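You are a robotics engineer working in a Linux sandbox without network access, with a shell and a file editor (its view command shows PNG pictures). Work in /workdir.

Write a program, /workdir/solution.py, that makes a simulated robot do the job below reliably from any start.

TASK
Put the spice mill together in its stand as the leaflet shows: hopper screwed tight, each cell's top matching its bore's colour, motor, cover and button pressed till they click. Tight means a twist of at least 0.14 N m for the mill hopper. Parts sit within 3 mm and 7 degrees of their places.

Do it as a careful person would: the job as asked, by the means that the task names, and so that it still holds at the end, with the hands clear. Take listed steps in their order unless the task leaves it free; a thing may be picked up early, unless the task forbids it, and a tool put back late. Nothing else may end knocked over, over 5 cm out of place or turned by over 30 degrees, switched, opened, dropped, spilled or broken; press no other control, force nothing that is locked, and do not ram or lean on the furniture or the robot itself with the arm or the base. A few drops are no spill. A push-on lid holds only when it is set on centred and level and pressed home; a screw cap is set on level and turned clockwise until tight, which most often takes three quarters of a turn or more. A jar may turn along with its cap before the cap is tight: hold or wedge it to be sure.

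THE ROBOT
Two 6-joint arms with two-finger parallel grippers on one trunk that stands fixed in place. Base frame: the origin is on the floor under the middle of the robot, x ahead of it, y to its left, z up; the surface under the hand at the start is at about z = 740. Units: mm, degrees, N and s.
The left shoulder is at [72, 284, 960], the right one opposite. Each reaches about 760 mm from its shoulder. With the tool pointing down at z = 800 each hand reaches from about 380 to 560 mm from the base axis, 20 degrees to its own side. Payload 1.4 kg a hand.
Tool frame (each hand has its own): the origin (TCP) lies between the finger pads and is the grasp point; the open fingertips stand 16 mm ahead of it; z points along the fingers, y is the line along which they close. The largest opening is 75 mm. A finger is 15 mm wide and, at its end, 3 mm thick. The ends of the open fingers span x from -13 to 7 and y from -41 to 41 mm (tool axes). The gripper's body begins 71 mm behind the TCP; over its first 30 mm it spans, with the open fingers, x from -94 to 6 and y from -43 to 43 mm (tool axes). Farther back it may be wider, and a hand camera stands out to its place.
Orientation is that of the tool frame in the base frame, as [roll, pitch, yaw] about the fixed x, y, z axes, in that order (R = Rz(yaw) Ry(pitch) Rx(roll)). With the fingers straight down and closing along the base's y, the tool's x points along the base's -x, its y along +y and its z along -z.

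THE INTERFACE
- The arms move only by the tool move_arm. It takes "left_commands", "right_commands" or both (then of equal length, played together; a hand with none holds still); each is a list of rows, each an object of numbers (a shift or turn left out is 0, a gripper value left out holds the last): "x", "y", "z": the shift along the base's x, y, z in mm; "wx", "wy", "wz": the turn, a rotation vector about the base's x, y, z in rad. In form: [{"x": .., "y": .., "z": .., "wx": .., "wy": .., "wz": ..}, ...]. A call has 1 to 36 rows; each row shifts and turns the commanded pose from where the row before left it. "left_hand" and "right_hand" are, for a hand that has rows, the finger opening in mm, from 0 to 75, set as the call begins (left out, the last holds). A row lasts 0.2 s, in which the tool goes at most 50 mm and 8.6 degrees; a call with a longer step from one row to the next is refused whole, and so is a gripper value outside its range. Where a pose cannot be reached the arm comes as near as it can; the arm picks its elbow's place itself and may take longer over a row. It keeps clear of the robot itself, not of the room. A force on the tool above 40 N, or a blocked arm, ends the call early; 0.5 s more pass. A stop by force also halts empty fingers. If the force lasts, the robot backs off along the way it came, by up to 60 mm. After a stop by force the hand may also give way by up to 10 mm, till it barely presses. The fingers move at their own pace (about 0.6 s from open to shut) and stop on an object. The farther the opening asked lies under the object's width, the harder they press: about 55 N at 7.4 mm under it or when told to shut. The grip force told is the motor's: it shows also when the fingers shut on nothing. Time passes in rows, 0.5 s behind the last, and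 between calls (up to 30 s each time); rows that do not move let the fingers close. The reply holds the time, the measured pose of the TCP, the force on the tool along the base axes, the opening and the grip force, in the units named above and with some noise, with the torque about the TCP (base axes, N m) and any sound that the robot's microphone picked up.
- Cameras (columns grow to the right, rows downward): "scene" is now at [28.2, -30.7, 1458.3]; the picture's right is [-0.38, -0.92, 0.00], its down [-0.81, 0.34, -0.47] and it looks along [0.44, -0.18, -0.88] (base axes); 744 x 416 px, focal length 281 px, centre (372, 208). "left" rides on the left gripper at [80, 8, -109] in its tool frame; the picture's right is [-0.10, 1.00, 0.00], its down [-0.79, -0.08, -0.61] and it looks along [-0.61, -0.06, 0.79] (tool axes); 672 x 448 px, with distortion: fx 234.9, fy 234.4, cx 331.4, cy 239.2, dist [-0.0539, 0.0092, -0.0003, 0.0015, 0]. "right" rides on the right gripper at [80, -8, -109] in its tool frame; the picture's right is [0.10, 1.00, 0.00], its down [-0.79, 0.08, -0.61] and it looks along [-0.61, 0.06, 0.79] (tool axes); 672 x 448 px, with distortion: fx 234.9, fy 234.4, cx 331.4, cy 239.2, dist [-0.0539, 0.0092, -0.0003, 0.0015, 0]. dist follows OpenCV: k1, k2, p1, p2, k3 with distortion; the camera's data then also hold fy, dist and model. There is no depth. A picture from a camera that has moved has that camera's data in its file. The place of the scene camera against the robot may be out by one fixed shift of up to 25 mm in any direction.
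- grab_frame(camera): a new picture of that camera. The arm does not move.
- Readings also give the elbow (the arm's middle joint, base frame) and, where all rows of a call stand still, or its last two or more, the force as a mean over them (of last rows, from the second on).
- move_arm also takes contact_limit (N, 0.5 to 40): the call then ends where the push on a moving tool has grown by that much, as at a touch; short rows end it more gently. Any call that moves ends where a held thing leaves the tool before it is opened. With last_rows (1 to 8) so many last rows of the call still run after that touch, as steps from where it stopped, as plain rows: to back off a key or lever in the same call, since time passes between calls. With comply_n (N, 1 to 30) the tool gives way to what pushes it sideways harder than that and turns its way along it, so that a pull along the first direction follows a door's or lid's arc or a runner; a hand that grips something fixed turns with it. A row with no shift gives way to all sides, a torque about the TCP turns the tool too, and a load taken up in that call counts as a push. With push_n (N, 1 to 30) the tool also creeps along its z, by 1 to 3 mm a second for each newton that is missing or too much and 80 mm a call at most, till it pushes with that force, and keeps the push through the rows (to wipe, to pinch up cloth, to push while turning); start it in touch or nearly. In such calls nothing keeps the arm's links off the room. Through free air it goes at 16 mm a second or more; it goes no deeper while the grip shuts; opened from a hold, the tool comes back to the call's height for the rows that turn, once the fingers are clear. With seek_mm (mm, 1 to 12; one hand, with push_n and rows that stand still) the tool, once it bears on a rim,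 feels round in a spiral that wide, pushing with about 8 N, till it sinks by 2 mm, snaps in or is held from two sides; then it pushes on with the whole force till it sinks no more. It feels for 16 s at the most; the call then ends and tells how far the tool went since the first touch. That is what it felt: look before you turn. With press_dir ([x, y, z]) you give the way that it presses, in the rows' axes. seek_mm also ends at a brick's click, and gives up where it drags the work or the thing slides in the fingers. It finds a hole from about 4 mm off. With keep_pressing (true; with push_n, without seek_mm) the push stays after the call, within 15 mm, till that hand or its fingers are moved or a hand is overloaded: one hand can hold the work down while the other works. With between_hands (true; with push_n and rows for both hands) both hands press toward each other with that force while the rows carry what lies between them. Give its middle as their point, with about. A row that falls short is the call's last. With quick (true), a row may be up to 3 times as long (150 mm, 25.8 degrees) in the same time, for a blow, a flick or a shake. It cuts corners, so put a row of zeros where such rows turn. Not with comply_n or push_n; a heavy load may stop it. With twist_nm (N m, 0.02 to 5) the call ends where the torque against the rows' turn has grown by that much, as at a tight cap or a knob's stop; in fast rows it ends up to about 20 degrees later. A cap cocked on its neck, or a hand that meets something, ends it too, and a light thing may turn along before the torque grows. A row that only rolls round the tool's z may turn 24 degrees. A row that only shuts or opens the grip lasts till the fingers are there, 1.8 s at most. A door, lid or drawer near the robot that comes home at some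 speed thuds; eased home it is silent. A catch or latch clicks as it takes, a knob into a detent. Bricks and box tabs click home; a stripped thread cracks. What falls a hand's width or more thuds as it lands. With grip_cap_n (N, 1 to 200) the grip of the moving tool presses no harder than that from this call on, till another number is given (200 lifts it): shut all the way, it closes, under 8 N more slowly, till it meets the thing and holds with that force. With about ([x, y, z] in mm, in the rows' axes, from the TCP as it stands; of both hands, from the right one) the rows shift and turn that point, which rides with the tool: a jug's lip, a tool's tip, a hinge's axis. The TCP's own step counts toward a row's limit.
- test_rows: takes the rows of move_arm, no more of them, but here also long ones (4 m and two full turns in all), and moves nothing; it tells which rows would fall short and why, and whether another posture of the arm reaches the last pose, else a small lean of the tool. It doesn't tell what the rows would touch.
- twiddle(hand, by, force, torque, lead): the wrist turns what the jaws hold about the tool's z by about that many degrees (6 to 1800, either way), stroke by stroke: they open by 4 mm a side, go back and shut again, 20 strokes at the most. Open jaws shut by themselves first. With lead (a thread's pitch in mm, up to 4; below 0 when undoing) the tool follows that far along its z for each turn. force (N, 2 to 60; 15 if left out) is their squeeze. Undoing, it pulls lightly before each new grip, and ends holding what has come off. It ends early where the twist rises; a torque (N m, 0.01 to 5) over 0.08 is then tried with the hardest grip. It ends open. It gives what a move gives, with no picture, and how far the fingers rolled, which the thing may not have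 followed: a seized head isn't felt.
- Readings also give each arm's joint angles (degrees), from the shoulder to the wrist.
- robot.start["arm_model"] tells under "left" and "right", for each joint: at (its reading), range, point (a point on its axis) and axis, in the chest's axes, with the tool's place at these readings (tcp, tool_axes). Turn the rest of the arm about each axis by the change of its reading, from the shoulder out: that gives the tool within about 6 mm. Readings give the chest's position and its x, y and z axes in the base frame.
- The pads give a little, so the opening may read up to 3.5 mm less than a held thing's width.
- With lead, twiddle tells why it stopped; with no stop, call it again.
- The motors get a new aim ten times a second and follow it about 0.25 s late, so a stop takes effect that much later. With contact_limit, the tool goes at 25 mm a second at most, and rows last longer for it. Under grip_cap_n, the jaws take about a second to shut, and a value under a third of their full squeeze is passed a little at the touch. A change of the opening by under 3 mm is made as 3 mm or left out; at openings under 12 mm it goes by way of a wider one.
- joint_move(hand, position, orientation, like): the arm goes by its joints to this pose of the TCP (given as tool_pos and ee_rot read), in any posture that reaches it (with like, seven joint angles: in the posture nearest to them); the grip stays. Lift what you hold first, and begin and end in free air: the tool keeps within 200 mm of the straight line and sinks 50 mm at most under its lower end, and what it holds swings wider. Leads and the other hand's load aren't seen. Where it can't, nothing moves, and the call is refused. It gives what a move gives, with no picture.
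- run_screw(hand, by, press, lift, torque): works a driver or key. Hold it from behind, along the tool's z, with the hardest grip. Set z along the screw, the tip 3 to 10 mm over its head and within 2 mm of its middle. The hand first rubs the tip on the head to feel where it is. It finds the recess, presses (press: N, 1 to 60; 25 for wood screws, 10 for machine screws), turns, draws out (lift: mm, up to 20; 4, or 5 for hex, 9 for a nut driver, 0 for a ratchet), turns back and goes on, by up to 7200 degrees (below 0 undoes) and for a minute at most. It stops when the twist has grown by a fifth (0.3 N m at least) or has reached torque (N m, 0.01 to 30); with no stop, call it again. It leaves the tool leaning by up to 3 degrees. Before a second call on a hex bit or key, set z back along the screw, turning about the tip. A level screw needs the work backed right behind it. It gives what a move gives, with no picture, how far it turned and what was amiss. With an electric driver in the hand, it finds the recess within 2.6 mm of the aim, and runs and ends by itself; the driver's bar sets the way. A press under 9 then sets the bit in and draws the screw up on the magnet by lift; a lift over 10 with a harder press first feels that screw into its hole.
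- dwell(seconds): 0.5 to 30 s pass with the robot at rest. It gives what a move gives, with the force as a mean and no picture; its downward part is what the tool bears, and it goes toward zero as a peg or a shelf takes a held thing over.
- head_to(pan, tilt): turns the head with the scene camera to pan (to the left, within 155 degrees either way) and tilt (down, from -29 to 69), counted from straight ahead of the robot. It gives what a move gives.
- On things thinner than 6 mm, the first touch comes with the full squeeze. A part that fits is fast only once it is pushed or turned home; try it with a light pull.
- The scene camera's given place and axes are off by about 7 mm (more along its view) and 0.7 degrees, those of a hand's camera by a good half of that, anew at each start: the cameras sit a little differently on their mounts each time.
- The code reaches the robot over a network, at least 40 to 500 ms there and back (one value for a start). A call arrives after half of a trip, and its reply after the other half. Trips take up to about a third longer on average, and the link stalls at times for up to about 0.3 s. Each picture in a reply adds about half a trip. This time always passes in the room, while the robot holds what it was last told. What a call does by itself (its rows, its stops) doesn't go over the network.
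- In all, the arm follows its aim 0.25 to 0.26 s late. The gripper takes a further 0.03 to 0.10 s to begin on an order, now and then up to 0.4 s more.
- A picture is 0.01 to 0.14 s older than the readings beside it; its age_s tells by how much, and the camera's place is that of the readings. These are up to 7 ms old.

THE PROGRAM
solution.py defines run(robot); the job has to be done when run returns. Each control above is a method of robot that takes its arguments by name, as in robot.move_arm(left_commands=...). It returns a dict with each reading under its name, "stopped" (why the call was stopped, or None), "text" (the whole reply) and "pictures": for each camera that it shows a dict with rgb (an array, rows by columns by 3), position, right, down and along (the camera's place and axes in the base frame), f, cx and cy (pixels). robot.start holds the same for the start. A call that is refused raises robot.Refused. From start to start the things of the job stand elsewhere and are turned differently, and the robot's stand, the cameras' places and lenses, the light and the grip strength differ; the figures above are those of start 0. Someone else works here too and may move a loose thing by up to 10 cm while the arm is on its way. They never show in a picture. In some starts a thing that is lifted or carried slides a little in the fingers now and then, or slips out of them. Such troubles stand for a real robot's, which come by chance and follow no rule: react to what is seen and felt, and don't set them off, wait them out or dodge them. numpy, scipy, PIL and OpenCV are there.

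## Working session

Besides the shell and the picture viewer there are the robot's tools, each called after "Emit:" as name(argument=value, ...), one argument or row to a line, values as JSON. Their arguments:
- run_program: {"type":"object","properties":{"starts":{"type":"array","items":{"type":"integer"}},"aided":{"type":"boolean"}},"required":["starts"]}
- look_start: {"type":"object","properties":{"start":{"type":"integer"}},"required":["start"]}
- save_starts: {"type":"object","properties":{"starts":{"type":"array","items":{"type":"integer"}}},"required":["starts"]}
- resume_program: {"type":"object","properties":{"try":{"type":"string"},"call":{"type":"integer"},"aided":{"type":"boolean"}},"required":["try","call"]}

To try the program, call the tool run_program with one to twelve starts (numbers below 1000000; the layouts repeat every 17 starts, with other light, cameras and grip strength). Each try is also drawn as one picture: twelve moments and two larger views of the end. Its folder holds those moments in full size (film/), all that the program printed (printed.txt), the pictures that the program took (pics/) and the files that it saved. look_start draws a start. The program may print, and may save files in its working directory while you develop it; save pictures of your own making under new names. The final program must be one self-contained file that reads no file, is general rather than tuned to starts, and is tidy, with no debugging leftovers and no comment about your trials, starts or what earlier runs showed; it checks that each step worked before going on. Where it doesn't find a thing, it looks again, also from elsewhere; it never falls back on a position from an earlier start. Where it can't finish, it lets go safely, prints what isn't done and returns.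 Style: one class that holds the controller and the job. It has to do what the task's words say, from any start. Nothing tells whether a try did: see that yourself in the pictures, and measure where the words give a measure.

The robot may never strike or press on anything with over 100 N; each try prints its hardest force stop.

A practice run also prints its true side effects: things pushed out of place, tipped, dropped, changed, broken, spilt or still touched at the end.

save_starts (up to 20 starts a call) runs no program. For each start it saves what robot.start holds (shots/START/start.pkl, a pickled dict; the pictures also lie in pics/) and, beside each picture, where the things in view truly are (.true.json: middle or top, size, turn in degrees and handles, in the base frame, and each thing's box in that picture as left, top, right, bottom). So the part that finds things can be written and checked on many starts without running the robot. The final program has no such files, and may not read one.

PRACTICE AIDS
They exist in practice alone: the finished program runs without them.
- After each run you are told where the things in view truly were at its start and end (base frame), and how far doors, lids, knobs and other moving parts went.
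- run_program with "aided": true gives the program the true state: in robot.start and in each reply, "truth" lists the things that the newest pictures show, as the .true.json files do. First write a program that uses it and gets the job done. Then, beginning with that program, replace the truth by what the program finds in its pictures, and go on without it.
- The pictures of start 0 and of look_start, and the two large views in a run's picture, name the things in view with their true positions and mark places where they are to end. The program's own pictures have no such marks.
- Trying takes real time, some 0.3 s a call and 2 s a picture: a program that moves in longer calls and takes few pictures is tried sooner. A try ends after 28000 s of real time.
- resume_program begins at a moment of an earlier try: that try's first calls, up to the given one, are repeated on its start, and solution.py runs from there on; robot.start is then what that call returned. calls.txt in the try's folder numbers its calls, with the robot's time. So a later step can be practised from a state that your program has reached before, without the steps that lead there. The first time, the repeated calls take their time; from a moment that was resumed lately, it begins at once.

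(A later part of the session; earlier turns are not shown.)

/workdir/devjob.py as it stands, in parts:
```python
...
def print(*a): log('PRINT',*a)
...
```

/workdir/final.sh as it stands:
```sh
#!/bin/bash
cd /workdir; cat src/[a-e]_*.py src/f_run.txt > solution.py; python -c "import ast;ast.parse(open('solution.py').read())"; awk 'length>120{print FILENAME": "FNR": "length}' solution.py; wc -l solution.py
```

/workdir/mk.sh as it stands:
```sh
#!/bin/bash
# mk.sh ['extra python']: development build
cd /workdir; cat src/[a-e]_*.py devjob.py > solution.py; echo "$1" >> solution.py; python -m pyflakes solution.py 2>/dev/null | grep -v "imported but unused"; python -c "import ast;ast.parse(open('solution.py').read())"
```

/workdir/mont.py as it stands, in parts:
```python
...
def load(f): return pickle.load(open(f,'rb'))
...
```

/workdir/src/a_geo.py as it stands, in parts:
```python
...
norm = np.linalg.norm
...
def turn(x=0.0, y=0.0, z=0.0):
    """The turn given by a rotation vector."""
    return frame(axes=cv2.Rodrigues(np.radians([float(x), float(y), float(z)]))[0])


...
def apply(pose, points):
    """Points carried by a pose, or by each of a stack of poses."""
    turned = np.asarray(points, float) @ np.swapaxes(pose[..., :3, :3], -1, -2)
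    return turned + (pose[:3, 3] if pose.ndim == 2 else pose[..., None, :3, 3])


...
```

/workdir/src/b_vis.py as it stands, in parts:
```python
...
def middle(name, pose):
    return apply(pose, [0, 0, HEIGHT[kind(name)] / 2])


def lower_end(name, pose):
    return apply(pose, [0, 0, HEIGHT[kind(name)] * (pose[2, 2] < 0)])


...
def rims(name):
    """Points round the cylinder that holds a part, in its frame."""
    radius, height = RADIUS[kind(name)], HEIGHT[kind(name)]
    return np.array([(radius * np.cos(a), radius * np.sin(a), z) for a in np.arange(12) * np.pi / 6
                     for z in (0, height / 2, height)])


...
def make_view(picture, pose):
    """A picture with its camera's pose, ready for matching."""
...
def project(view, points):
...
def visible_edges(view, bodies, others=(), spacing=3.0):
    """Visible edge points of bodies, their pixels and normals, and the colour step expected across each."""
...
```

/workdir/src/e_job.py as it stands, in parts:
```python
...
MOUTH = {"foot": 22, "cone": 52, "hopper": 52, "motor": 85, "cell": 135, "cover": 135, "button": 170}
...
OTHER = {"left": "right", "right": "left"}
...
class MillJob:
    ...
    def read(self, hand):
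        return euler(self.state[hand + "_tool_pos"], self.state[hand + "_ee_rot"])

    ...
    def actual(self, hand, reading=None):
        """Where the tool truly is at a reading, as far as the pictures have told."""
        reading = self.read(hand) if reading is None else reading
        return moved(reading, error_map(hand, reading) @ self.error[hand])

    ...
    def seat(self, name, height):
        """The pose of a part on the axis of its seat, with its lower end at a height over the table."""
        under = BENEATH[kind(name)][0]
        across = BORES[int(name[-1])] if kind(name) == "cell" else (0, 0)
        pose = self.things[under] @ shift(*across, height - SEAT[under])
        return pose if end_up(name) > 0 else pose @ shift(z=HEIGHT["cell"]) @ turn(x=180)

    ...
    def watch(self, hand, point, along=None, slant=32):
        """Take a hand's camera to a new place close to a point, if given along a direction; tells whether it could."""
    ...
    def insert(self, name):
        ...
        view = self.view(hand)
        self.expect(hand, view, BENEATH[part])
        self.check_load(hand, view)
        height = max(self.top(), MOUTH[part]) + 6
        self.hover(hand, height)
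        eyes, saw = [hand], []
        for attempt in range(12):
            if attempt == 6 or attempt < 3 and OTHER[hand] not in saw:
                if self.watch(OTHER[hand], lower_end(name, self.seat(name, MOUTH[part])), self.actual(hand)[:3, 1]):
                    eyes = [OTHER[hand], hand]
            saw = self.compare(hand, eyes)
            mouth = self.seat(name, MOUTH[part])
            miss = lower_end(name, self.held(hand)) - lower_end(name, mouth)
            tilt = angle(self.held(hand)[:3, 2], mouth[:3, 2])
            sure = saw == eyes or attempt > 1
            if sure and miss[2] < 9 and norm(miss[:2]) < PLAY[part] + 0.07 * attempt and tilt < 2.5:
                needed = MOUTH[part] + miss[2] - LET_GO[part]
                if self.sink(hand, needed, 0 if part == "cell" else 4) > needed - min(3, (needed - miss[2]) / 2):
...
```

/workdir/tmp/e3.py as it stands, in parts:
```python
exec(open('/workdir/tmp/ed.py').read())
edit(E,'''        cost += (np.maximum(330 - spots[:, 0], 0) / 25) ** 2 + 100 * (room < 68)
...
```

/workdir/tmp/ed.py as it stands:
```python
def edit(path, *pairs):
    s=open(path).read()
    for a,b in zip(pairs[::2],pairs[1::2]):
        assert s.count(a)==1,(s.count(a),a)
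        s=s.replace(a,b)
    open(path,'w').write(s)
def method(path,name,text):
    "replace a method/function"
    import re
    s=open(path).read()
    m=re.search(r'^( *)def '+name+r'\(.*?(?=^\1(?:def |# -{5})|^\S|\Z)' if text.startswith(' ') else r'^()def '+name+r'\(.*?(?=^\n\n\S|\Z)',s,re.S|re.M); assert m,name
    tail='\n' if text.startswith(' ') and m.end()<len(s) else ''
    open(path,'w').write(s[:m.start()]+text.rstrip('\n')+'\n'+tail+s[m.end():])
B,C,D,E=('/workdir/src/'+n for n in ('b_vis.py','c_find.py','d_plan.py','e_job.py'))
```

```bash
cd /workdir; for d in runs/05[012]_* runs/048_*; do echo -n "$(basename $d): "; for p in foot cone hopper motor cell0 cell1 cell2 cell3 cover button; do echo -n "$p $(grep -c "COMPARE $p" $d/log.txt) "; done; echo; done
```

```text
050_start42: foot 1 cone 2 hopper 2 motor 1 cell0 2 cell1 4 cell2 4 cell3 2 cover 2 button 1 
050_start57: foot 3 cone 1 hopper 3 motor 1 cell0 4 cell1 5 cell2 2 cell3 4 cover 4 button 3 
050_start58: foot 1 cone 2 hopper 4 motor 0 cell0 0 cell1 0 cell2 0 cell3 0 cover 0 button 0 
050_start59: foot 2 cone 1 hopper 3 motor 1 cell0 2 cell1 3 cell2 4 cell3 3 cover 2 button 4 
050_start60: foot 1 cone 1 hopper 3 motor 2 cell0 4 cell1 2 cell2 4 cell3 3 cover 8 button 1 
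050_start61: foot 2 cone 2 hopper 3 motor 2 cell0 1 cell1 3 cell2 2 cell3 3 cover 2 button 3 
050_start62: foot 1 cone 1 hopper 4 motor 1 cell0 3 cell1 3 cell2 3 cell3 3 cover 2 button 3 
050_start63: foot 2 cone 2 hopper 3 motor 2 cell0 4 cell1 3 cell2 3 cell3 3 cover 4 button 1 
050_start65: foot 3 cone 1 hopper 3 motor 2 cell0 3 cell1 2 cell2 4 cell3 4 cover 5 button 3 
050_start70: foot 2 cone 2 hopper 3 motor 1 cell0 2 cell1 2 cell2 5 cell3 3 cover 2 button 1 
051_start58: foot 1 cone 3 hopper 2 motor 2 cell0 4 cell1 5 cell2 4 cell3 3 cover 3 button 7 
051_start64: foot 1 cone 3 hopper 2 motor 2 cell0 2 cell1 4 cell2 5 cell3 4 cover 2 button 3 
051_start66: foot 2 cone 1 hopper 2 motor 2 cell0 4 cell1 6 cell2 7 cell3 3 cover 2 button 3 
051_start67: foot 1 cone 2 hopper 3 motor 3 cell0 3 cell1 3 cell2 10 cell3 4 cover 4 button 3 
051_start68: foot 0 cone 0 hopper 0 motor 0 cell0 0 cell1 0 cell2 0 cell3 0 cover 0 button 0 
051_start69: foot 2 cone 1 hopper 4 motor 2 cell0 3 cell1 6 cell2 9 cell3 5 cover 3 button 3 
051_start71: foot 2 cone 1 hopper 3 motor 2 cell0 5 cell1 3 cell2 4 cell3 4 cover 2 button 3 
051_start72: foot 2 cone 2 hopper 4 motor 2 cell0 5 cell1 2 cell2 3 cell3 2 cover 3 button 4 
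051_start73: foot 2 cone 1 hopper 6 motor 3 cell0 2 cell1 3 cell2 3 cell3 4 cover 3 button 3 
051_start74: foot 2 cone 2 hopper 2 motor 1 cell0 2 cell1 4 cell2 2 cell3 4 cover 5 button 3 
051_start75: foot 2 cone 1 hopper 3 motor 2 cell0 2 cell1 3 cell2 3 cell3 2 cover 7 button 4 
051_start76: foot 1 cone 1 hopper 2 motor 2 cell0 2 cell1 4 cell2 3 cell3 6 cover 3 button 2 
052_start68: foot 2 cone 1 hopper 2 motor 2 cell0 3 cell1 4 cell2 5 cell3 4 cover 5 button 18 
052_start77: foot 3 cone 2 hopper 3 motor 3 cell0 2 cell1 3 cell2 4 cell3 3 cover 2 button 3 
052_start78: foot 2 cone 2 hopper 4 motor 1 cell0 2 cell1 2 cell2 4 cell3 5 cover 9 button 3 
052_start79: foot 1 cone 1 hopper 4 motor 2 cell0 2 cell1 3 cell2 3 cell3 3 cover 3 button 3 
052_start80: foot 2 cone 1 hopper 3 motor 2 cell0 2 cell1 2 cell2 3 cell3 3 cover 4 button 4 
052_start81: foot 2 cone 2 hopper 3 motor 2 cell0 5 cell1 4 cell2 3 cell3 3 cover 3 button 3 
052_start82: foot 1 cone 2 hopper 2 motor 2 cell0 2 cell1 4 cell2 2 cell3 2 cover 2 button 1 
052_start83: foot 2 cone 2 hopper 2 motor 2 cell0 2 cell1 2 cell2 4 cell3 2 cover 3 button 3 
052_start84: foot 2 cone 1 hopper 2 motor 2 cell0 2 cell1 5 cell2 3 cell3 3 cover 3 button 3 
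052_start85: foot 1 cone 2 hopper 4 motor 2 cell0 4 cell1 3 cell2 3 cell3 3 cover 3 button 3 
052_start86: foot 2 cone 1 hopper 6 motor 2 cell0 2 cell1 4 cell2 4 cell3 3 cover 4 button 3 
052_start87: foot 1 cone 2 hopper 2 motor 2 cell0 2 cell1 8 cell2 5 cell3 3 cover 3 button 1 
048_start102: foot 2 cone 1 hopper 3 motor 1 cell0 2 cell1 3 cell2 4 cell3 3 cover 4 button 4 
048_start115: foot 1 cone 2 hopper 3 motor 2 cell0 5 cell1 3 cell2 3 cell3 4 cover 3 button 3 
048_start42: foot 3 cone 2 hopper 2 motor 1 cell0 4 cell1 2 cell2 0 cell3 0 cover 0 button 0 
048_start47: foot 3 cone 1 hopper 4 motor 1 cell0 2 cell1 2 cell2 3 cell3 3 cover 5 button 4 
048_start50: foot 2 cone 1 hopper 3 motor 1 cell0 3 cell1 3 cell2 7 cell3 3 cover 2 button 3 
048_start51: foot 2 cone 1 hopper 4 motor 2 cell0 3 cell1 3 cell2 4 cell3 3 cover 4 button 3 
048_start52: foot 2 cone 1 hopper 4 motor 1 cell0 5 cell1 10 cell2 4 cell3 3 cover 5 button 4 
048_start53: foot 2 cone 1 hopper 3 motor 2 cell0 2 cell1 3 cell2 2 cell3 2 cover 3 button 3 
048_start54: foot 2 cone 1 hopper 2 motor 1 cell0 2 cell1 3 cell2 3 cell3 4 cover 2 button 2 
048_start55: foot 2 cone 2 hopper 3 motor 3 cell0 2 cell1 2 cell2 4 cell3 2 cover 3 button 5 
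```

```bash
cd /workdir; for d in runs/05[012]_* runs/048_*; do grep "COMPARE button" $d/log.txt | head -3 | sed "s/^/$(basename $d)/" | sed -E 's/tilt \[.*load change//' | cut -c1-170; done | head -90
```

```text
050_start42   COMPARE button miss [0.  0.5 4.3]  [ 0.3  0.2 -1.1] m [68 96 96 59 81 81] relerr [ 0.2 -0.1  0.3] true tilt 0
050_start57   COMPARE button miss [ 1.2 -0.2  5.2]  [ 0.7  0.  -1.1] m [69 74 74 71 85 85] relerr [-0.5 -0.4 -0.8] true tilt 1
050_start57   COMPARE button miss [-0.3 -0.9  4.2]  [-0.1  0.1  0.1] m [76  0  0 73 83 84] relerr [-0.1 -0.   0.2] true tilt 1
050_start57   COMPARE button miss [-0.1  0.   4.2]  [-0.5 -0.2 -0.1] m [87  0  0 74 84 85] relerr [-0.9 -0.1  0.2] true tilt 1
050_start59   COMPARE button miss [-1.3  0.6  3.4]  [-0.2 -0.6 -0.5] m [66  0  0 63 82 82] relerr [-1.  -1.   0.4] true tilt 2
050_start59   COMPARE button miss [0.4 0.3 4.2]  [-0.3  0.6  0. ] m [69  0  0 64 80 80] relerr [-0.4 -1.4  0.2] true tilt 1
050_start59   COMPARE button miss [1.3 0.6 4. ]  [ 0.8 -0.2  0.5] m [69  0  0 63 83 83] relerr [-0.7 -0.3  1. ] true tilt 2
050_start60   COMPARE button miss [-0.3  0.2  3.3]  [ 0.3 -0.5 -2.1] m [73  0 25 66 74 75] relerr [ 1.8  1.8 -2.7] true tilt 1
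050_start61   COMPARE button miss [0.4 0.6 5.1]  [ 0.7 -0.1 -0. ] m [88  0  0 75 79 79] relerr [-0.5 -0.2  0.1] true tilt 0
050_start61   COMPARE button miss [0.4 0.7 5.3]  [-0.1 -0.3 -0. ] m [76  0  0 77 81 81] relerr [-0.6 -0.2  0.3] true tilt 0
050_start61   COMPARE button miss [0.1 0.4 5.2]  [-0.3  0.   0. ] m [82  0  0 72 80 80] relerr [ 0.2 -0.4  0.2] true tilt 0
050_start62   COMPARE button miss [ 1.  -0.9  5.5]  [ 0.2  0.5 -0.1] m [71  0  0 74 84 85] relerr [-0.2  1.1  0.5] true tilt 0
050_start62   COMPARE button miss [-0.3  0.5  3.7]  [-0.3 -0.  -0.2] m [81  0  0 76 85 84] relerr [-0.6  0.5  0.7] true tilt 0
050_start62   COMPARE button miss [-0.1 -0.1  4.6]  [ 0.3  0.4 -0. ] m [70  0  0 77 83 84] relerr [-0.3  0.8  0.6] true tilt 0
050_start63   COMPARE button miss [0.4 0.2 6.4]  [0.5 0.2 0.4] m [63 94 93 64 82 82] relerr [0.3 0.4 0.4] true tilt 1
050_start65   COMPARE button miss [ 1.3 -0.7  6.9]  [ 0.3  0.7 -1.2] m [58 81 80 72 85 85] relerr [0.3 0.4 0.9] true tilt 1
050_start65   COMPARE button miss [0.5 0.1 4. ]  [ 0.   0.6 -0.3] m [63  0  0 72 84 83] relerr [ 0.4  1.3 -0. ] true tilt 0
050_start65   COMPARE button miss [-0.1 -0.3  4.8]  [ 0.2  0.3 -0.1] m [54  0  0 72 84 83] relerr [-0.   0.8 -0.2] true tilt 0
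050_start70   COMPARE button miss [-0.3  0.2  3.3]  [-0.5 -0.5 -2.5] m [78  0 30 70 83 82] relerr [ 0.6  1.3 -3.7] true tilt 1
051_start58   COMPARE button miss [ 0.8 -0.5  5.6]  [ 0.2 -0.4  0.3] m [67  0  0 60 82 82] relerr [ 1.9  1.6 -1.4] true tilt 0
051_start58   COMPARE button miss [ 0.  -0.6  3.5]  [-0.3 -0.1 -0.1] m [76  0  0 64 77 77] relerr [ 1.2  1.5 -1.5] true tilt 1
051_start58   COMPARE button miss [ 0.4 -0.   4.1]  [0.4 0.3 0.1] m [69  0  0 59 78 78] relerr [ 1.5  1.2 -0.9] true tilt 1
051_start64   COMPARE button miss [ 1.2 -0.1  5.1]  [ 1.3  0.6 -0.1] m [81  0  0 76 79 79] relerr [-0.8  0.1  0.1] true tilt 0
051_start64   COMPARE button miss [0.3 0.2 3.4]  [-0.2 -0.  -0.3] m [70  0  0 80 77 78] relerr [-0.6  0.3  0.4] true tilt 1
051_start64   COMPARE button miss [ 0.3 -0.1  3.7]  [-0.1  0.1 -0.2] m [83  0  0 75 80 80] relerr [-0.7  0.  -0.3] true tilt 0
051_start66   COMPARE button miss [-0.1 -1.2  6.4]  [-0.6 -0.1  0.6] m [72 80  0 67 74 74] relerr [-0.3  1.3 -0.6] true tilt 1
051_start66   COMPARE button miss [-0.5  0.2  3.9]  [ 0.1 -0.3 -0.4] m [73  0  0 68 73 73] relerr [ 0.2  0.5 -0.1] true tilt 1
051_start66   COMPARE button miss [0.  0.1 3.9]  [ 0.1  0.1 -0.1] m [84  0  0 64 72 73] relerr [-0.3  1.4 -0.1] true tilt 1
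051_start67   COMPARE button miss [-0.2 -1.4  6.1]  [-0.6  0.2  0.5] m [53  0  0 76 74 76] relerr [-0.9 -0.3  0.1] true tilt 1
051_start67   COMPARE button miss [-1.2 -0.6  2.3]  [-0.3  0.1 -0.4] m [53  0  0 72 76 75] relerr [-1.  -0.5  0.3] true tilt 1
051_start67   COMPARE button miss [0.8 0.5 4.9]  [0.4 0.4 0.2] m [54  0  0 76 80 78] relerr [-1.   0.5 -0.1] true tilt 1
051_start69   COMPARE button miss [-1.1 -1.3  5.8]  [-0.4 -1.   0.3] m [64  0  0 67 84 84] relerr [ 0.  -0.  -0.2] true tilt 1
051_start69   COMPARE button miss [-0.4 -0.9  4.9]  [ 0.1  0.2 -0.1] m [62  0  0 67 83 83] relerr [ 0.7  0.4 -0.1] true tilt 1
051_start69   COMPARE button miss [0.6 0.5 3.4]  [ 0.  -0.1  0.1] m [64  0  0 71 84 84] relerr [ 0.7 -0.2 -0.6] true tilt 1
051_start71   COMPARE button miss [ 0.6 -0.1  5.9]  [1.1 0.2 0. ] m [57  0  0 68 79 80] relerr [ 0.5 -1.3 -1.1] true tilt 1
051_start71   COMPARE button miss [-0.   0.2  3.6]  [-0.2 -0.  -0.2] m [63  0  0 68 79 79] relerr [ 0.9 -1.  -1.4] true tilt 1
051_start71   COMPARE button miss [-0.6  0.6  5.7]  [-0.8  1.5  1.9] m [60  0 84 73 80 80] relerr [0.2 0.4 0.7] true tilt 1
051_start72   COMPARE button miss [1.2 0.8 5.4]  [ 0.9  0.7 -0.6] m [77  0  0 75 78 78] relerr [-0.1  1.   0.4] true tilt 1
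051_start72   COMPARE button miss [-1.4 -0.   1.7]  [ 0.2  0.3 -0.1] m [67  0  0 80 79 78] relerr [-0.6  1.1 -0.3] true tilt 0
051_start72   COMPARE button miss [ 0.9 -0.8  5.5]  [ 0.2 -0.1  0.2] m [76  0  0 73 77 77] relerr [-0.4  0.3  0.5] true tilt 0
051_start73   COMPARE button miss [-0.1  0.7  2.6]  [-0.1  0.4 -0.7] m [67  0  0 78 80 80] relerr [ 0.  -0.3 -0.4] true tilt 0
051_start73   COMPARE button miss [0.5 0.1 4.4]  [-0.2  0.1 -0.3] m [76  0  0 74 77 78] relerr [ 0.6  0.1 -0.6] true tilt 0
051_start73   COMPARE button miss [0.2 0.4 3.6]  [0.2 0.3 0. ] m [71  0  0 79 80 79] relerr [ 0.3 -0.6 -0.4] true tilt 0
051_start74   COMPARE button miss [-1.2  0.4  6.8]  [-1.7 -0.5  0.5] m [75 92 92 69 81 81] relerr [ 1.  -0.8 -0.2] true tilt 0
051_start74   COMPARE button miss [-0.5  0.4  3.3]  [-0.1  0.4  0.1] m [78  0  0 72 75 75] relerr [0.8 0.2 0.3] true tilt 1
051_start74   COMPARE button miss [ 0.5 -0.1  4.5]  [ 0.2 -0.2 -0. ] m [79  0  0 67 79 79] relerr [ 0.7 -0.3 -0.5] true tilt 1
051_start75   COMPARE button miss [ 0.9 -0.8  6.3]  [ 0.3 -0.5  0.2] m [83  0  0 68 76 76] relerr [ 1.7  1.7 -0.7] true tilt 1
051_start75   COMPARE button miss [1.  0.8 5.4]  [ 0.   0.1 -0. ] m [79  0  0 71 74 74] relerr [ 1.8  1.3 -1.6] true tilt 1
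051_start75   COMPARE button miss [-0.4 -0.4  3.4]  [-0.1  0.1 -0.2] m [81  0  0 66 78 78] relerr [ 1.4  1.2 -0.6] true tilt 1
051_start76   COMPARE button miss [-0.7  1.4  6.1]  [-1.2  0.3  0.1] m [68 91 91 58 61 62] relerr [ 0.3  0.7 -0.9] true tilt 0
051_start76   COMPARE button miss [-0.2  0.2  4.3]  [-0.9  0.2  0.4] m [69 93 93 59 64 65] relerr [-1.   0.5  0.3] true tilt 0
052_start68   COMPARE button miss [-0.2  0.3  5.8]  [-0.2 -0.1 -0.2] m [80  0  0 57 80 80] relerr [ 2.5  2.9 -1.2] true tilt 0
052_start68   COMPARE button miss [-0.2  0.3  5.5]  [-0.4 -0.3 -0.1] m [87  0  0 58 79 79] relerr [ 2.4  2.8 -1.5] true tilt 0
052_start68   COMPARE button miss [-0.2 -0.9  2.4]  [ 0.4  0.4 -0. ] m [79  0  0 56 79 79] relerr [ 2.5  2.7 -1.6] true tilt 0
052_start77   COMPARE button miss [-0.5 -1.3  5.3]  [ 0.  -1.2  0.4] m [68 90 91 74 79 79] relerr [0.2 0.5 0.3] true tilt 1
052_start77   COMPARE button miss [-1.   0.8  3.3]  [-0.5 -0.1 -0.6] m [73  0  0 75 76 76] relerr [-0.2 -0.5  0.3] true tilt 0
052_start77   COMPARE button miss [ 0.4 -0.4  4.3]  [0.4 0.2 0. ] m [75  0  0 73 77 78] relerr [0.1 0.4 0.3] true tilt 0
052_start78   COMPARE button miss [-1.1  0.6  6. ]  [-0.7 -0.8 -1.6] m [72  0  0 69 85 85] relerr [ 0.3 -0.2 -0. ] true tilt 1
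052_start78   COMPARE button miss [-0.5  0.6  4.8]  [-0.4 -0.2 -0.1] m [77  0  0 73 82 82] relerr [ 0.9 -0.1 -0.2] true tilt 1
052_start78   COMPARE button miss [0.1 0.5 4.2]  [ 0.2 -0.   0.1] m [75  0  0 71 84 84] relerr [ 0.5 -0.2  0.2] true tilt 0
052_start79   COMPARE button miss [-1.1  1.2  5.5]  [-0.6  0.6 -0.4] m [73  0  0 66 79 79] relerr [ 1.   1.6 -1.5] true tilt 1
052_start79   COMPARE button miss [-0.2  0.5  3.7]  [ 0.2 -0.1  0. ] m [77  0  0 75 77 77] relerr [ 1.   1.8 -1.3] true tilt 1
052_start79   COMPARE button miss [ 0.6 -0.2  3.1]  [0.2 0.2 0.3] m [76  0  0 69 80 80] relerr [ 0.8  1.2 -0.9] true tilt 1
052_start80   COMPARE button miss [ 2.4 -0.2  8.2]  [1.3 0.4 0. ] m [66  0  0 69 83 83] relerr [0.2 0.8 0.2] true tilt 0
052_start80   COMPARE button miss [1.  0.4 3.2]  [ 0.1 -0.5 -0.2] m [75  0  0 76 80 80] relerr [-0.2  0.4  0.2] true tilt 0
052_start80   COMPARE button miss [-1.1 -0.   4.5]  [-0.   0.3  0.1] m [63  0  0 77 79 79] relerr [-0.3  0.9  0.5] true tilt 0
052_start81   COMPARE button miss [ 1.  -1.2  7.7]  [0.8 0.1 0.1] m [76  0  0 71 76 76] relerr [ 1.1 -0.8 -1.3] true tilt 1
052_start81   COMPARE button miss [0.3 0.3 1.5]  [-0.1  0.1 -0. ] m [69  0  0 77 75 74] relerr [ 0.4 -0.4 -0.5] true tilt 0
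052_start81   COMPARE button miss [ 0.4 -0.2  3.8]  [0.4 0.1 0.2] m [76  0  0 74 78 78] relerr [ 0.4 -0.8 -0.2] true tilt 0
052_start82   COMPARE button miss [ 0.8 -0.1  5.1]  [-0.2 -0.4 -0.6] m [71 90 90 76 67 67] relerr [ 0.9 -0.3  0.1] true tilt 0
052_start83   COMPARE button miss [ 1.4 -0.4  6.4]  [ 0.4 -0.9 -0.4] m [70  0  0 72 80 80] relerr [0.4 0.4 0.4] true tilt 1
052_start83   COMPARE button miss [ 0.5 -0.7  3.3]  [ 0.   0.3 -0. ] m [79  0  0 75 78 78] relerr [-0.5  0.1  0.3] true tilt 1
052_start83   COMPARE button miss [ 0.2 -0.8  4.5]  [ 0.5 -0.3 -0. ] m [73  0  0 73 78 78] relerr [ 0.1 -0.   0.5] true tilt 2
052_start84   COMPARE button miss [-0.3 -0.6  3.8]  [-0.6  0.3 -1. ] m [63  0  0 71 81 77] relerr [-0.3 -0.5 -0.2] true tilt 1
052_start84   COMPARE button miss [-1.3 -0.2  3.6]  [-0.2  0.3  0.1] m [66  0  0 70 85 84] relerr [-0.2 -1.  -0.4] true tilt 0
052_start84   COMPARE button miss [ 0.3 -0.1  4.9]  [-0.2 -0.3  0.3] m [64  0  0 70 80 76] relerr [-0.6  0.  -0.1] true tilt 0
052_start85   COMPARE button miss [0.9 0.3 4.1]  [0.5 1.  0.6] m [72  0  0 68 72 72] relerr [ 0.2  0.7 -0.9] true tilt 3
052_start85   COMPARE button miss [-0.3 -0.7  4.1]  [ 0.2 -0.2 -0.1] m [75  0  0 68 70 70] relerr [-0.1 -0.4 -0.9] true tilt 3
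052_start85   COMPARE button miss [ 0.2 -0.1  3.9]  [ 0.1 -0.   0.2] m [72  0  0 68 69 69] relerr [ 0.4  0.1 -1.1] true tilt 3
052_start86   COMPARE button miss [-1.4  0.1  5.5]  [-0.8  0.2  0.4] m [86  0  0 64 77 80] relerr [ 0.5  1.1 -0.5] true tilt 0
052_start86   COMPARE button miss [0.1 0.5 4. ]  [-0.2  0.1  0.2] m [83  0  0 65 79 78] relerr [ 0.9  1.5 -1. ] true tilt 0
052_start86   COMPARE button miss [0.1 0.6 4. ]  [0.1 0.  0. ] m [84  0  0 63 77 78] relerr [ 0.9  1.6 -1. ] true tilt 0
052_start87   COMPARE button miss [-0.3  0.3  4.3]  [-0.3  0.9 -0.1] m [61 86 87 73 77 77] relerr [0.8 0.8 0.3] true tilt 0
048_start102   COMPARE button miss [-0.1  0.2  5.3]  [-0.3  0.5 -0. ] m [80  0  0 69 83 83] relerr [1.  1.5 0.3] true tilt 0
048_start102   COMPARE button miss [-0.1  0.3  4.8]  [ 0.2 -0.2  0.1] m [82  0  0 69 81 81] relerr [ 0.9  1.6 -0.2] true tilt 0
048_start102   COMPARE button miss [-1.1  0.2  1.9]  [-0.2  0.1 -0.1] m [77  0  0 70 77 76] relerr [ 1.   1.5 -0.1] true tilt 0
048_start115   COMPARE button miss [ 2.1 -1.3  7.7]  [ 0.5  0.9 -0.2] m [82  0  0 68 79 79] relerr [-0.9 -0.2 -0.3] true tilt 1
048_start115   COMPARE button miss [0.7 0.7 5.1]  [0.3 0.5 0.5] m [72 83 83 72 77 76] relerr [-0.3 -0.3  0.1] true tilt 1
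048_start115   COMPARE button miss [0.6 0.3 3.7]  [-0.1  0.6 -0.1] m [72 84 83 73 76 78] relerr [-0.5 -0.7 -0.3] true tilt 1
048_start47   COMPARE button miss [-0.8 -0.3  4.5]  [-0.2  0.8 -0.7] m [82  0  0 73 78 78] relerr [ 1.2 -0.1 -0.5] true tilt 0
```

```bash
cd /workdir; cp -r src old/src_v8; cat > tmp/e1.py <<'E'
exec(open('/workdir/tmp/ed.py').read())
edit(E, '''                if self.watch(OTHER[hand], lower_end(name, self.seat(name, MOUTH[part])), self.actual(hand)[:3, 1]):
''', '''                side = (turn(z=45 * (attempt > 0) * (-1) ** attempt) @ self.actual(hand))[:3, 1]
                if self.watch(OTHER[hand], lower_end(name, self.seat(name, MOUTH[part])), side):
''')
E
python tmp/e1.py; ./mk.sh "RESUME='052_start68/state_button_570.pkl'"; ls runs/052_start79/state_b* runs/051_start58/state_b* runs/051_start75/state_b* runs/052_start86/state_b*
```

```text
runs/051_start58/state_button_507.pkl
runs/051_start75/state_button_538.pkl
runs/052_start79/state_button_462.pkl
runs/052_start86/state_button_519.pkl
```

Emit:
resume_program(
  try="052_start68",
  call=570,
  aided=true,
)

```text
start 68: the program ran to its end; ended at 1160 s after 53 calls; force stops 0; side effects: none; picture: runs/053_start68/film.png
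truly, at the start (base frame, mm): mill stand middle [375.0, -142.0, 751.0], turned 112.0 degrees; mill foot middle [668.0, -267.0, 762.0], turned 116.0 degrees; grinding cone middle [421.0, -452.0, 773.0], turned 97.0 degrees; battery cell middle [259.0, -291.0, 755.0], turned -104.0 degrees; battery cell middle [251.0, -324.0, 755.0], turned -104.0 degrees; battery cell middle [243.0, -357.0, 755.0], turned -104.0 degrees; battery cell middle [235.0, -390.0, 755.0], turned -104.0 degrees; mill hopper middle [397.0, -377.0, 760.0], turned 115.0 degrees; motor unit middle [538.0, -232.0, 769.0], turned -101.0 degrees; mill cover middle [326.0, -532.0, 765.0], turned -109.0 degrees; mill button middle [409.0, -586.0, 747.0], turned -30.0 degrees; cell rest middle [247.0, -341.0, 747.0], turned -104.0 degrees; whipping paddle middle [103.0, -576.0, 769.0], turned -120.0 degrees; processor lid middle [237.0, -682.0, 765.0], turned 135.0 degrees; spice mill leaflet middle [649.0, -538.0, 873.0], turned -134.0 degrees; drive spindle middle [12.0, -624.0, 777.0], turned -135.0 degrees
truly, at the end (base frame, mm): mill stand middle [337.0, -74.0, 751.0], turned 139.0 degrees; mill foot middle [336.0, -75.0, 770.0], turned 106.0 degrees; grinding cone middle [336.0, -75.0, 793.0], turned 137.0 degrees; mill hopper middle [336.0, -75.0, 804.0], turned -5.0 degrees; motor unit middle [336.0, -75.0, 846.0], turned -28.0 degrees; mill cover middle [336.0, -75.0, 869.0], turned -163.0 degrees; mill button middle [336.0, -75.0, 909.0], turned 38.0 degrees; whipping paddle middle [103.0, -576.0, 769.0], turned -120.0 degrees; drive spindle middle [12.0, -624.0, 777.0], turned -135.0 degrees; processor base middle [38.0, -775.0, 807.0], turned -135.0 degrees; processor lid middle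 [237.0, -682.0, 765.0], turned 135.0 degrees; paddle knob middle [-35.0, -672.0, 748.0], turned 135.0 degrees; cell rest middle [247.0, -342.0, 747.0], turned -106.0 degrees; food pusher middle [-84.0, -721.0, 767.0], turned -135.0 degrees
built 11
```

```bash
cd /workdir; grep -E "COMPARE|SINK|PRINT|load|plan|PROUD|STEP" runs/053_start68/log.txt | cut -c1-200; grep -n "side = " src/e_job.py
```

```text
STEP button_570 real 829 cpu 1
   plan button right pitch 38 yaw -40 0.2s
   plan button right pitch 38 yaw -30 0.2s
   load button m 0.87 (0.86 0.87) change [-1.3  0.1 -0.8 -0.  -0.1  0. ] axis [ 0.2 -0.1 57.3] truth [ 398. -580.  800.] t0 y-30.0 est-truth [ 5.8 -3.3  1.9]
   load button m 0.86 (0.85 0.86) change [-0.1  0.1  0.2 -0.  -0.   0. ] axis [-0.1 -0.6 57.3] truth [332. -79. 941.] t1 y37.0 est-truth [ 4.5 -0.3 -2.8]
   COMPARE button miss [0.  0.5 7.3] tilt [ 0.3 -0.5 -0. ] load change [-0.2  0.  -0.4] m [81  0  0 54 79 80] relerr [ 1.7  2.1 -0.7] true tilt 1
   COMPARE button miss [0.2 0.4 4.5] tilt [0.2 0.2 0. ] load change [0.2 0.4 0.2] m [74  0  0 54 79 79] relerr [ 2.   2.1 -0.5] true tilt 1
   COMPARE button miss [ 0.5 -0.9  3.6] tilt [-0.2 -0.  -0. ] load change [-0.4  0.2  0. ] m [70  0  0 55 78 79] relerr [ 2.2  1.8 -1.4] true tilt 0
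   COMPARE button miss [-0.1 -0.6  4.1] tilt [-0.1 -0.  -0. ] load change [ 0.5 -0.3  0.1] m [72  0  0 56 79 80] relerr [ 1.6  2.1 -0.9] true tilt 0
   SINK needed 10.1 gone 11.8
   PROUD button 2.3 m 0.80 tilt 0.8 truth [337. -75. 911.] t0 y38.0 est-truth [ 1.1 -2.4 -1.9]
PRINT The mill is put together.
791:                side = (turn(z=45 * (attempt > 0) * (-1) ** attempt) @ self.actual(hand))[:3, 1]
```

```bash
cd /workdir; grep -n "grab left" runs/053_start68/log.txt; ls runs/053_start68/*.pkl; grep -n "def fit(" -A48 src/b_vis.py; grep -n "def visible_edges" -A25 src/b_vis.py; grep -n "def hide" -A12 src/b_vis.py
```

```text
29:#591 grab left pic 5
37:#596 grab left pic 7
44:#600 grab left pic 9
51:#604 grab left pic 11
62:#611 grab left pic 13
runs/053_start68/p001.pkl
runs/053_start68/p002.pkl
runs/053_start68/p003.pkl
runs/053_start68/p004.pkl
runs/053_start68/p005.pkl
runs/053_start68/p006.pkl
runs/053_start68/p007.pkl
runs/053_start68/p008.pkl
runs/053_start68/p009.pkl
runs/053_start68/p010.pkl
runs/053_start68/p011.pkl
runs/053_start68/p012.pkl
runs/053_start68/p013.pkl
runs/053_start68/p014.pkl
runs/053_start68/scene000.pkl
runs/053_start68/state_button_570.pkl
310:def fit(view, group, guess, spread, others=(), tries=6):
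311-    """The pose of a rigid group of (name, pose in the group) near a guess, whose covariance is spread."""
312-    pivot = np.mean([apply(guess @ place, [0, 0, HEIGHT[name] / 2]) for name, place in group], 0)
313-    points, _, normals, step = visible_edges(view, [(name, guess @ place) for name, place in group], others)
314-    if len(points) < 10:
315-        return guess, 0.0, spread
316-    prior = inv(spread)
317-    starts = likely_shifts(view, points, normals, step, shift_grid(view, pivot, spread[:3, :3]), tries)
318-    fits = [refine(view, group, frame(start) @ guess, guess, pivot, prior, others, (3, 2, 1.5, 1))
319-            for start in starts]
320-    best = max(fits, key=lambda result: result[2])[0]
321-    pose, match, _, spread = refine(view, group, best, guess, pivot, prior, others, (1, 0.8))
322-    return pose, match, spread
323-
324-
325-def calibrate(view, gap):
326-    """The pose of a hand's camera in its tool frame, from the outline of the fingers."""
327-    points, tangents = [], []
328-    for side in (-1, 1):
329-        corners = finger(gap, side)
330-        for low, high, count in zip(corners, corners[1:], (16, 3, 1, 8, 14)):
331-            points.append(low + np.linspace(0.1, 1, count + 2)[1:-1, None] * (high - low))
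332-            tangents.append(np.tile(unit(high - low), (count, 1)))
333-    points, tangents = np.vstack(points), np.vstack(tangents)
334-    axes, step = view.pose[:3, :3], np.zeros_like(points)
335-    spread = axes @ np.diag([4.0, 4, 8]) ** 2 @ axes.T
336-    shifts = np.vstack([shift_grid(view, points.mean(0), spread) + axes @ [x, y, z]
337-                        for x in (0, 0.6) for y in (0, 0.6) for z in (-2, 0, 2)])
338-    error = likely_shifts(view, points, edge_normals(view, points, tangents)[1], step, shifts, 1)[0]
339-    for span in (1.5, 1, 1, 0.8):
340-        pixels, normals = edge_normals(view, points + error, tangents)
341-        miss, strength = nearest_edges(view, pixels, normals, step, span)
342-        slopes = edge_slopes(view, points + error, normals, view.eye)[:, :3]
343-        weight = strength / (0.15 * span ** 2 + miss ** 2)
344-        error = error + np.linalg.solve(slopes.T * weight @ slopes + inv(spread), slopes.T @ (weight * miss))
345-    return frame(-error) @ view.pose, np.mean(strength * np.exp(-0.5 * miss ** 2))
346-
209:def visible_edges(view, bodies, others=(), spacing=3.0):
210-    """Visible edge points of bodies, their pixels and normals, and the colour step expected across each."""
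211-    points, tangents = [], []
212-    for name, pose in bodies:
213-        eye = apply(inv(pose), view.eye)
214-        spots, ways = wire(name, eye, spacing * norm(eye - [0, 0, HEIGHT[name] / 2]) / view.focal[0])
215-        points.append(apply(pose, spots))
216-        tangents.append(ways @ pose[:3, :3].T)
217-    points, tangents, scene = np.vstack(points), np.vstack(tangents), [*bodies, *others]
218-    sight = points - view.eye
219-    shown = sees(view, points) & (cast(scene, view.eye, unit(sight))[0] > norm(sight, axis=1) - 0.7)
220-    points = points[shown]
221-    pixels, normals = edge_normals(view, points, tangents[shown])
222-    if not len(points):
223-        return points, pixels, normals, points
224-    before, after = (cast(scene, view.eye, rays_through(view, pixels + side * normals))[1] for side in (-1.2, 1.2))
225-    step = PALETTE[after] - PALETTE[before]
226-    step[np.isin(before, VAGUE) & np.isin(after, VAGUE)] = 0
227-    return points, pixels, normals, step
228-
229-
230-def response(gradient, step):
231-    """How strongly colour gradients answer to the steps expected there."""
232-    size = np.sqrt((gradient ** 2).sum(-1))
233-    return np.where(step.any(-1), np.maximum((gradient * unit(step)).sum(-1), 0.25 * size), 0.7 * size)
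234-
197:def hide(view, points, margin=2):
198-    """Mark the convex hull of points as not to be used."""
199-    hull = cv2.convexHull(np.rint(np.clip(project(view, points), -2000, 2000)).astype(np.int32))
200-    cv2.fillConvexPoly(view.blind, hull, 1)
201-    cv2.polylines(view.blind, [hull], True, 1, 2 * margin)
202-
203-
204-def edge_normals(view, points, tangents):
205-    pixels = project(view, points)
206-    return pixels, unit(project(view, points + 0.05 * tangents) - pixels)[:, ::-1] * [-1, 1]
207-
208-
209-def visible_edges(view, bodies, others=(), spacing=3.0):
```

```bash
cd /workdir; cat > tmp/vb.py <<'E'
import pickle,sys
exec(open('/workdir/dev.py').read())
out=[]
for k in sys.argv[2:]:
    c=pickle.load(open(f'runs/{sys.argv[1]}/p{int(k):03d}.pkl','rb'))
    pic=dict(c['pic']); pic['rgb']=cv2.imdecode(pic['rgb'],1)
    f=c['fits'][-1]; v=make_view(pic,f['cam'])
    v.blind=np.unpackbits(c['blind'])[:v.blind.size].reshape(v.blind.shape)
    n=f['group'][0][0]
    px=project(v,middle(n,f['guess'])).round().astype(int)
    print(k,n,px,len(visible_edges(v,[(n,f['guess'])],f['others'])[0]),[round(g['match'],2) for g in c['fits']], norm(v.eye-middle(n,f['guess'])))
    im=np.clip(pic['rgb']*1.3,0,255).astype(np.uint8)
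    big=cv2.resize(im,None,fx=4,fy=4,interpolation=cv2.INTER_CUBIC)
    m=cv2.resize(v.blind,None,fx=4,fy=4,interpolation=cv2.INTER_NEAREST)
    cs,_=cv2.findContours(m,cv2.RETR_LIST,cv2.CHAIN_APPROX_NONE); cv2.drawContours(big,cs,-1,(255,0,0),1)
    for p in project(v,apply(f['guess'],rims(n))): cv2.circle(big,tuple(((p+0.5)*4).round().astype(int)),1,(255,255,0),-1)
    big=np.pad(big,((300,300),(300,300),(0,0)))
    x,y=px*4+300; out.append(big[y-240:y+240,x-240:x+240])
cv2.imwrite('tmp/vb.png',np.hstack(out)[...,::-1])
E
python tmp/vb.py 053_start68 5 7 9
```

```text
5 button [331 247] 5 [np.float64(0.81), 0.0, 0.0] 256.38069163385575
7 button [327 240] 6 [np.float64(0.75), 0.0, 0.0] 255.43156118169316
9 button [331 243] 5 [np.float64(0.71), 0.0, 0.0] 293.722696418222
```

View /workdir/tmp/vb.png

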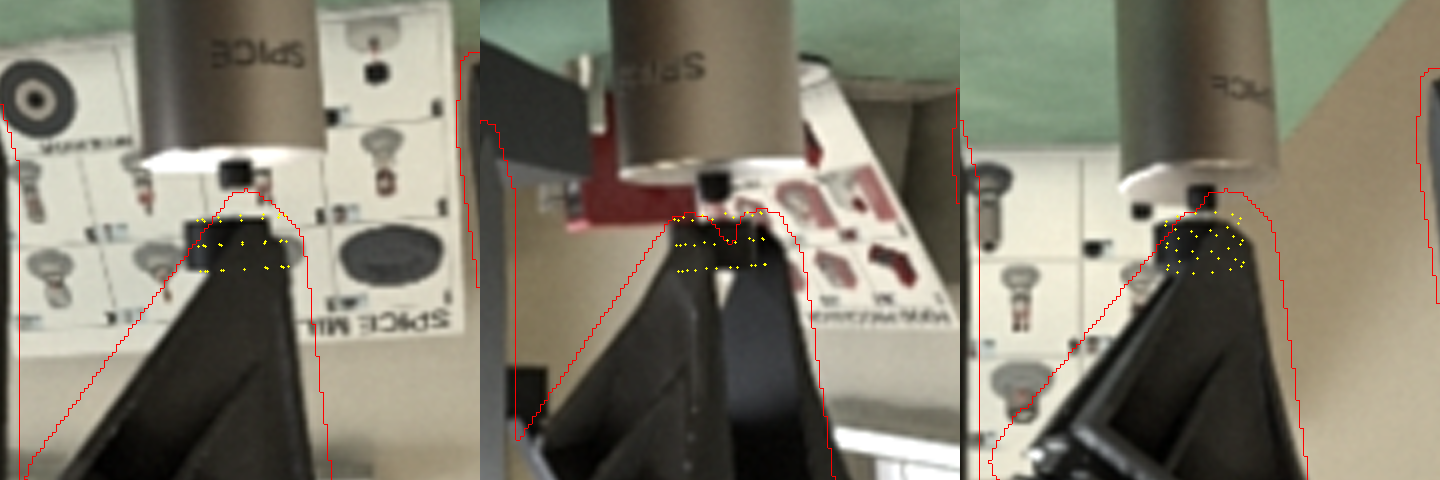

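```bash
cd /workdir; cp old/src_v8/e_job.py src/e_job.py; diff -r src old/src_v8 && ./final.sh; wc -l solution.py; python -c "import ast;ast.parse(open('solution.py').read())"; grep -nE "open\(|pickle|truth|/workdir|json" solution.py; head -30 solution.py; tail -8 solution.py; cp solution.py old/final_054.py
```

```text
1955 solution.py
1955 solution.py
"""Puts the spice mill together in its stand.

The head camera finds the parts and charts everything else on the table. The hand cameras then match models of the
parts to their edges, which also tells how far each arm is from where its motors read. Each part is taken, set upright
if need be, lined up over its seat under both hands' cameras, lowered, looked at, and then screwed or pressed home.
"""
from types import SimpleNamespace

import cv2
import numpy as np
from scipy import ndimage
from scipy.spatial.transform import Rotation

HANDS = ("left", "right")
TABLE = 740.0
UP = np.array([0.0, 0.0, 1.0])
inv = np.linalg.inv
norm = np.linalg.norm


# ---------------------------------------------------------------- frames (4 x 4, mm and degrees)

def frame(position=(0, 0, 0), axes=np.eye(3)):
    result = np.eye(4)
    result[:3, :3], result[:3, 3] = axes, position
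    return result


def shift(x=0.0, y=0.0, z=0.0):
    return frame((x, y, z))
                break
        else:
            print("The mill is put together.")
        self.attempt(self.withdraw)


def run(robot):
    MillJob(robot).run()
```

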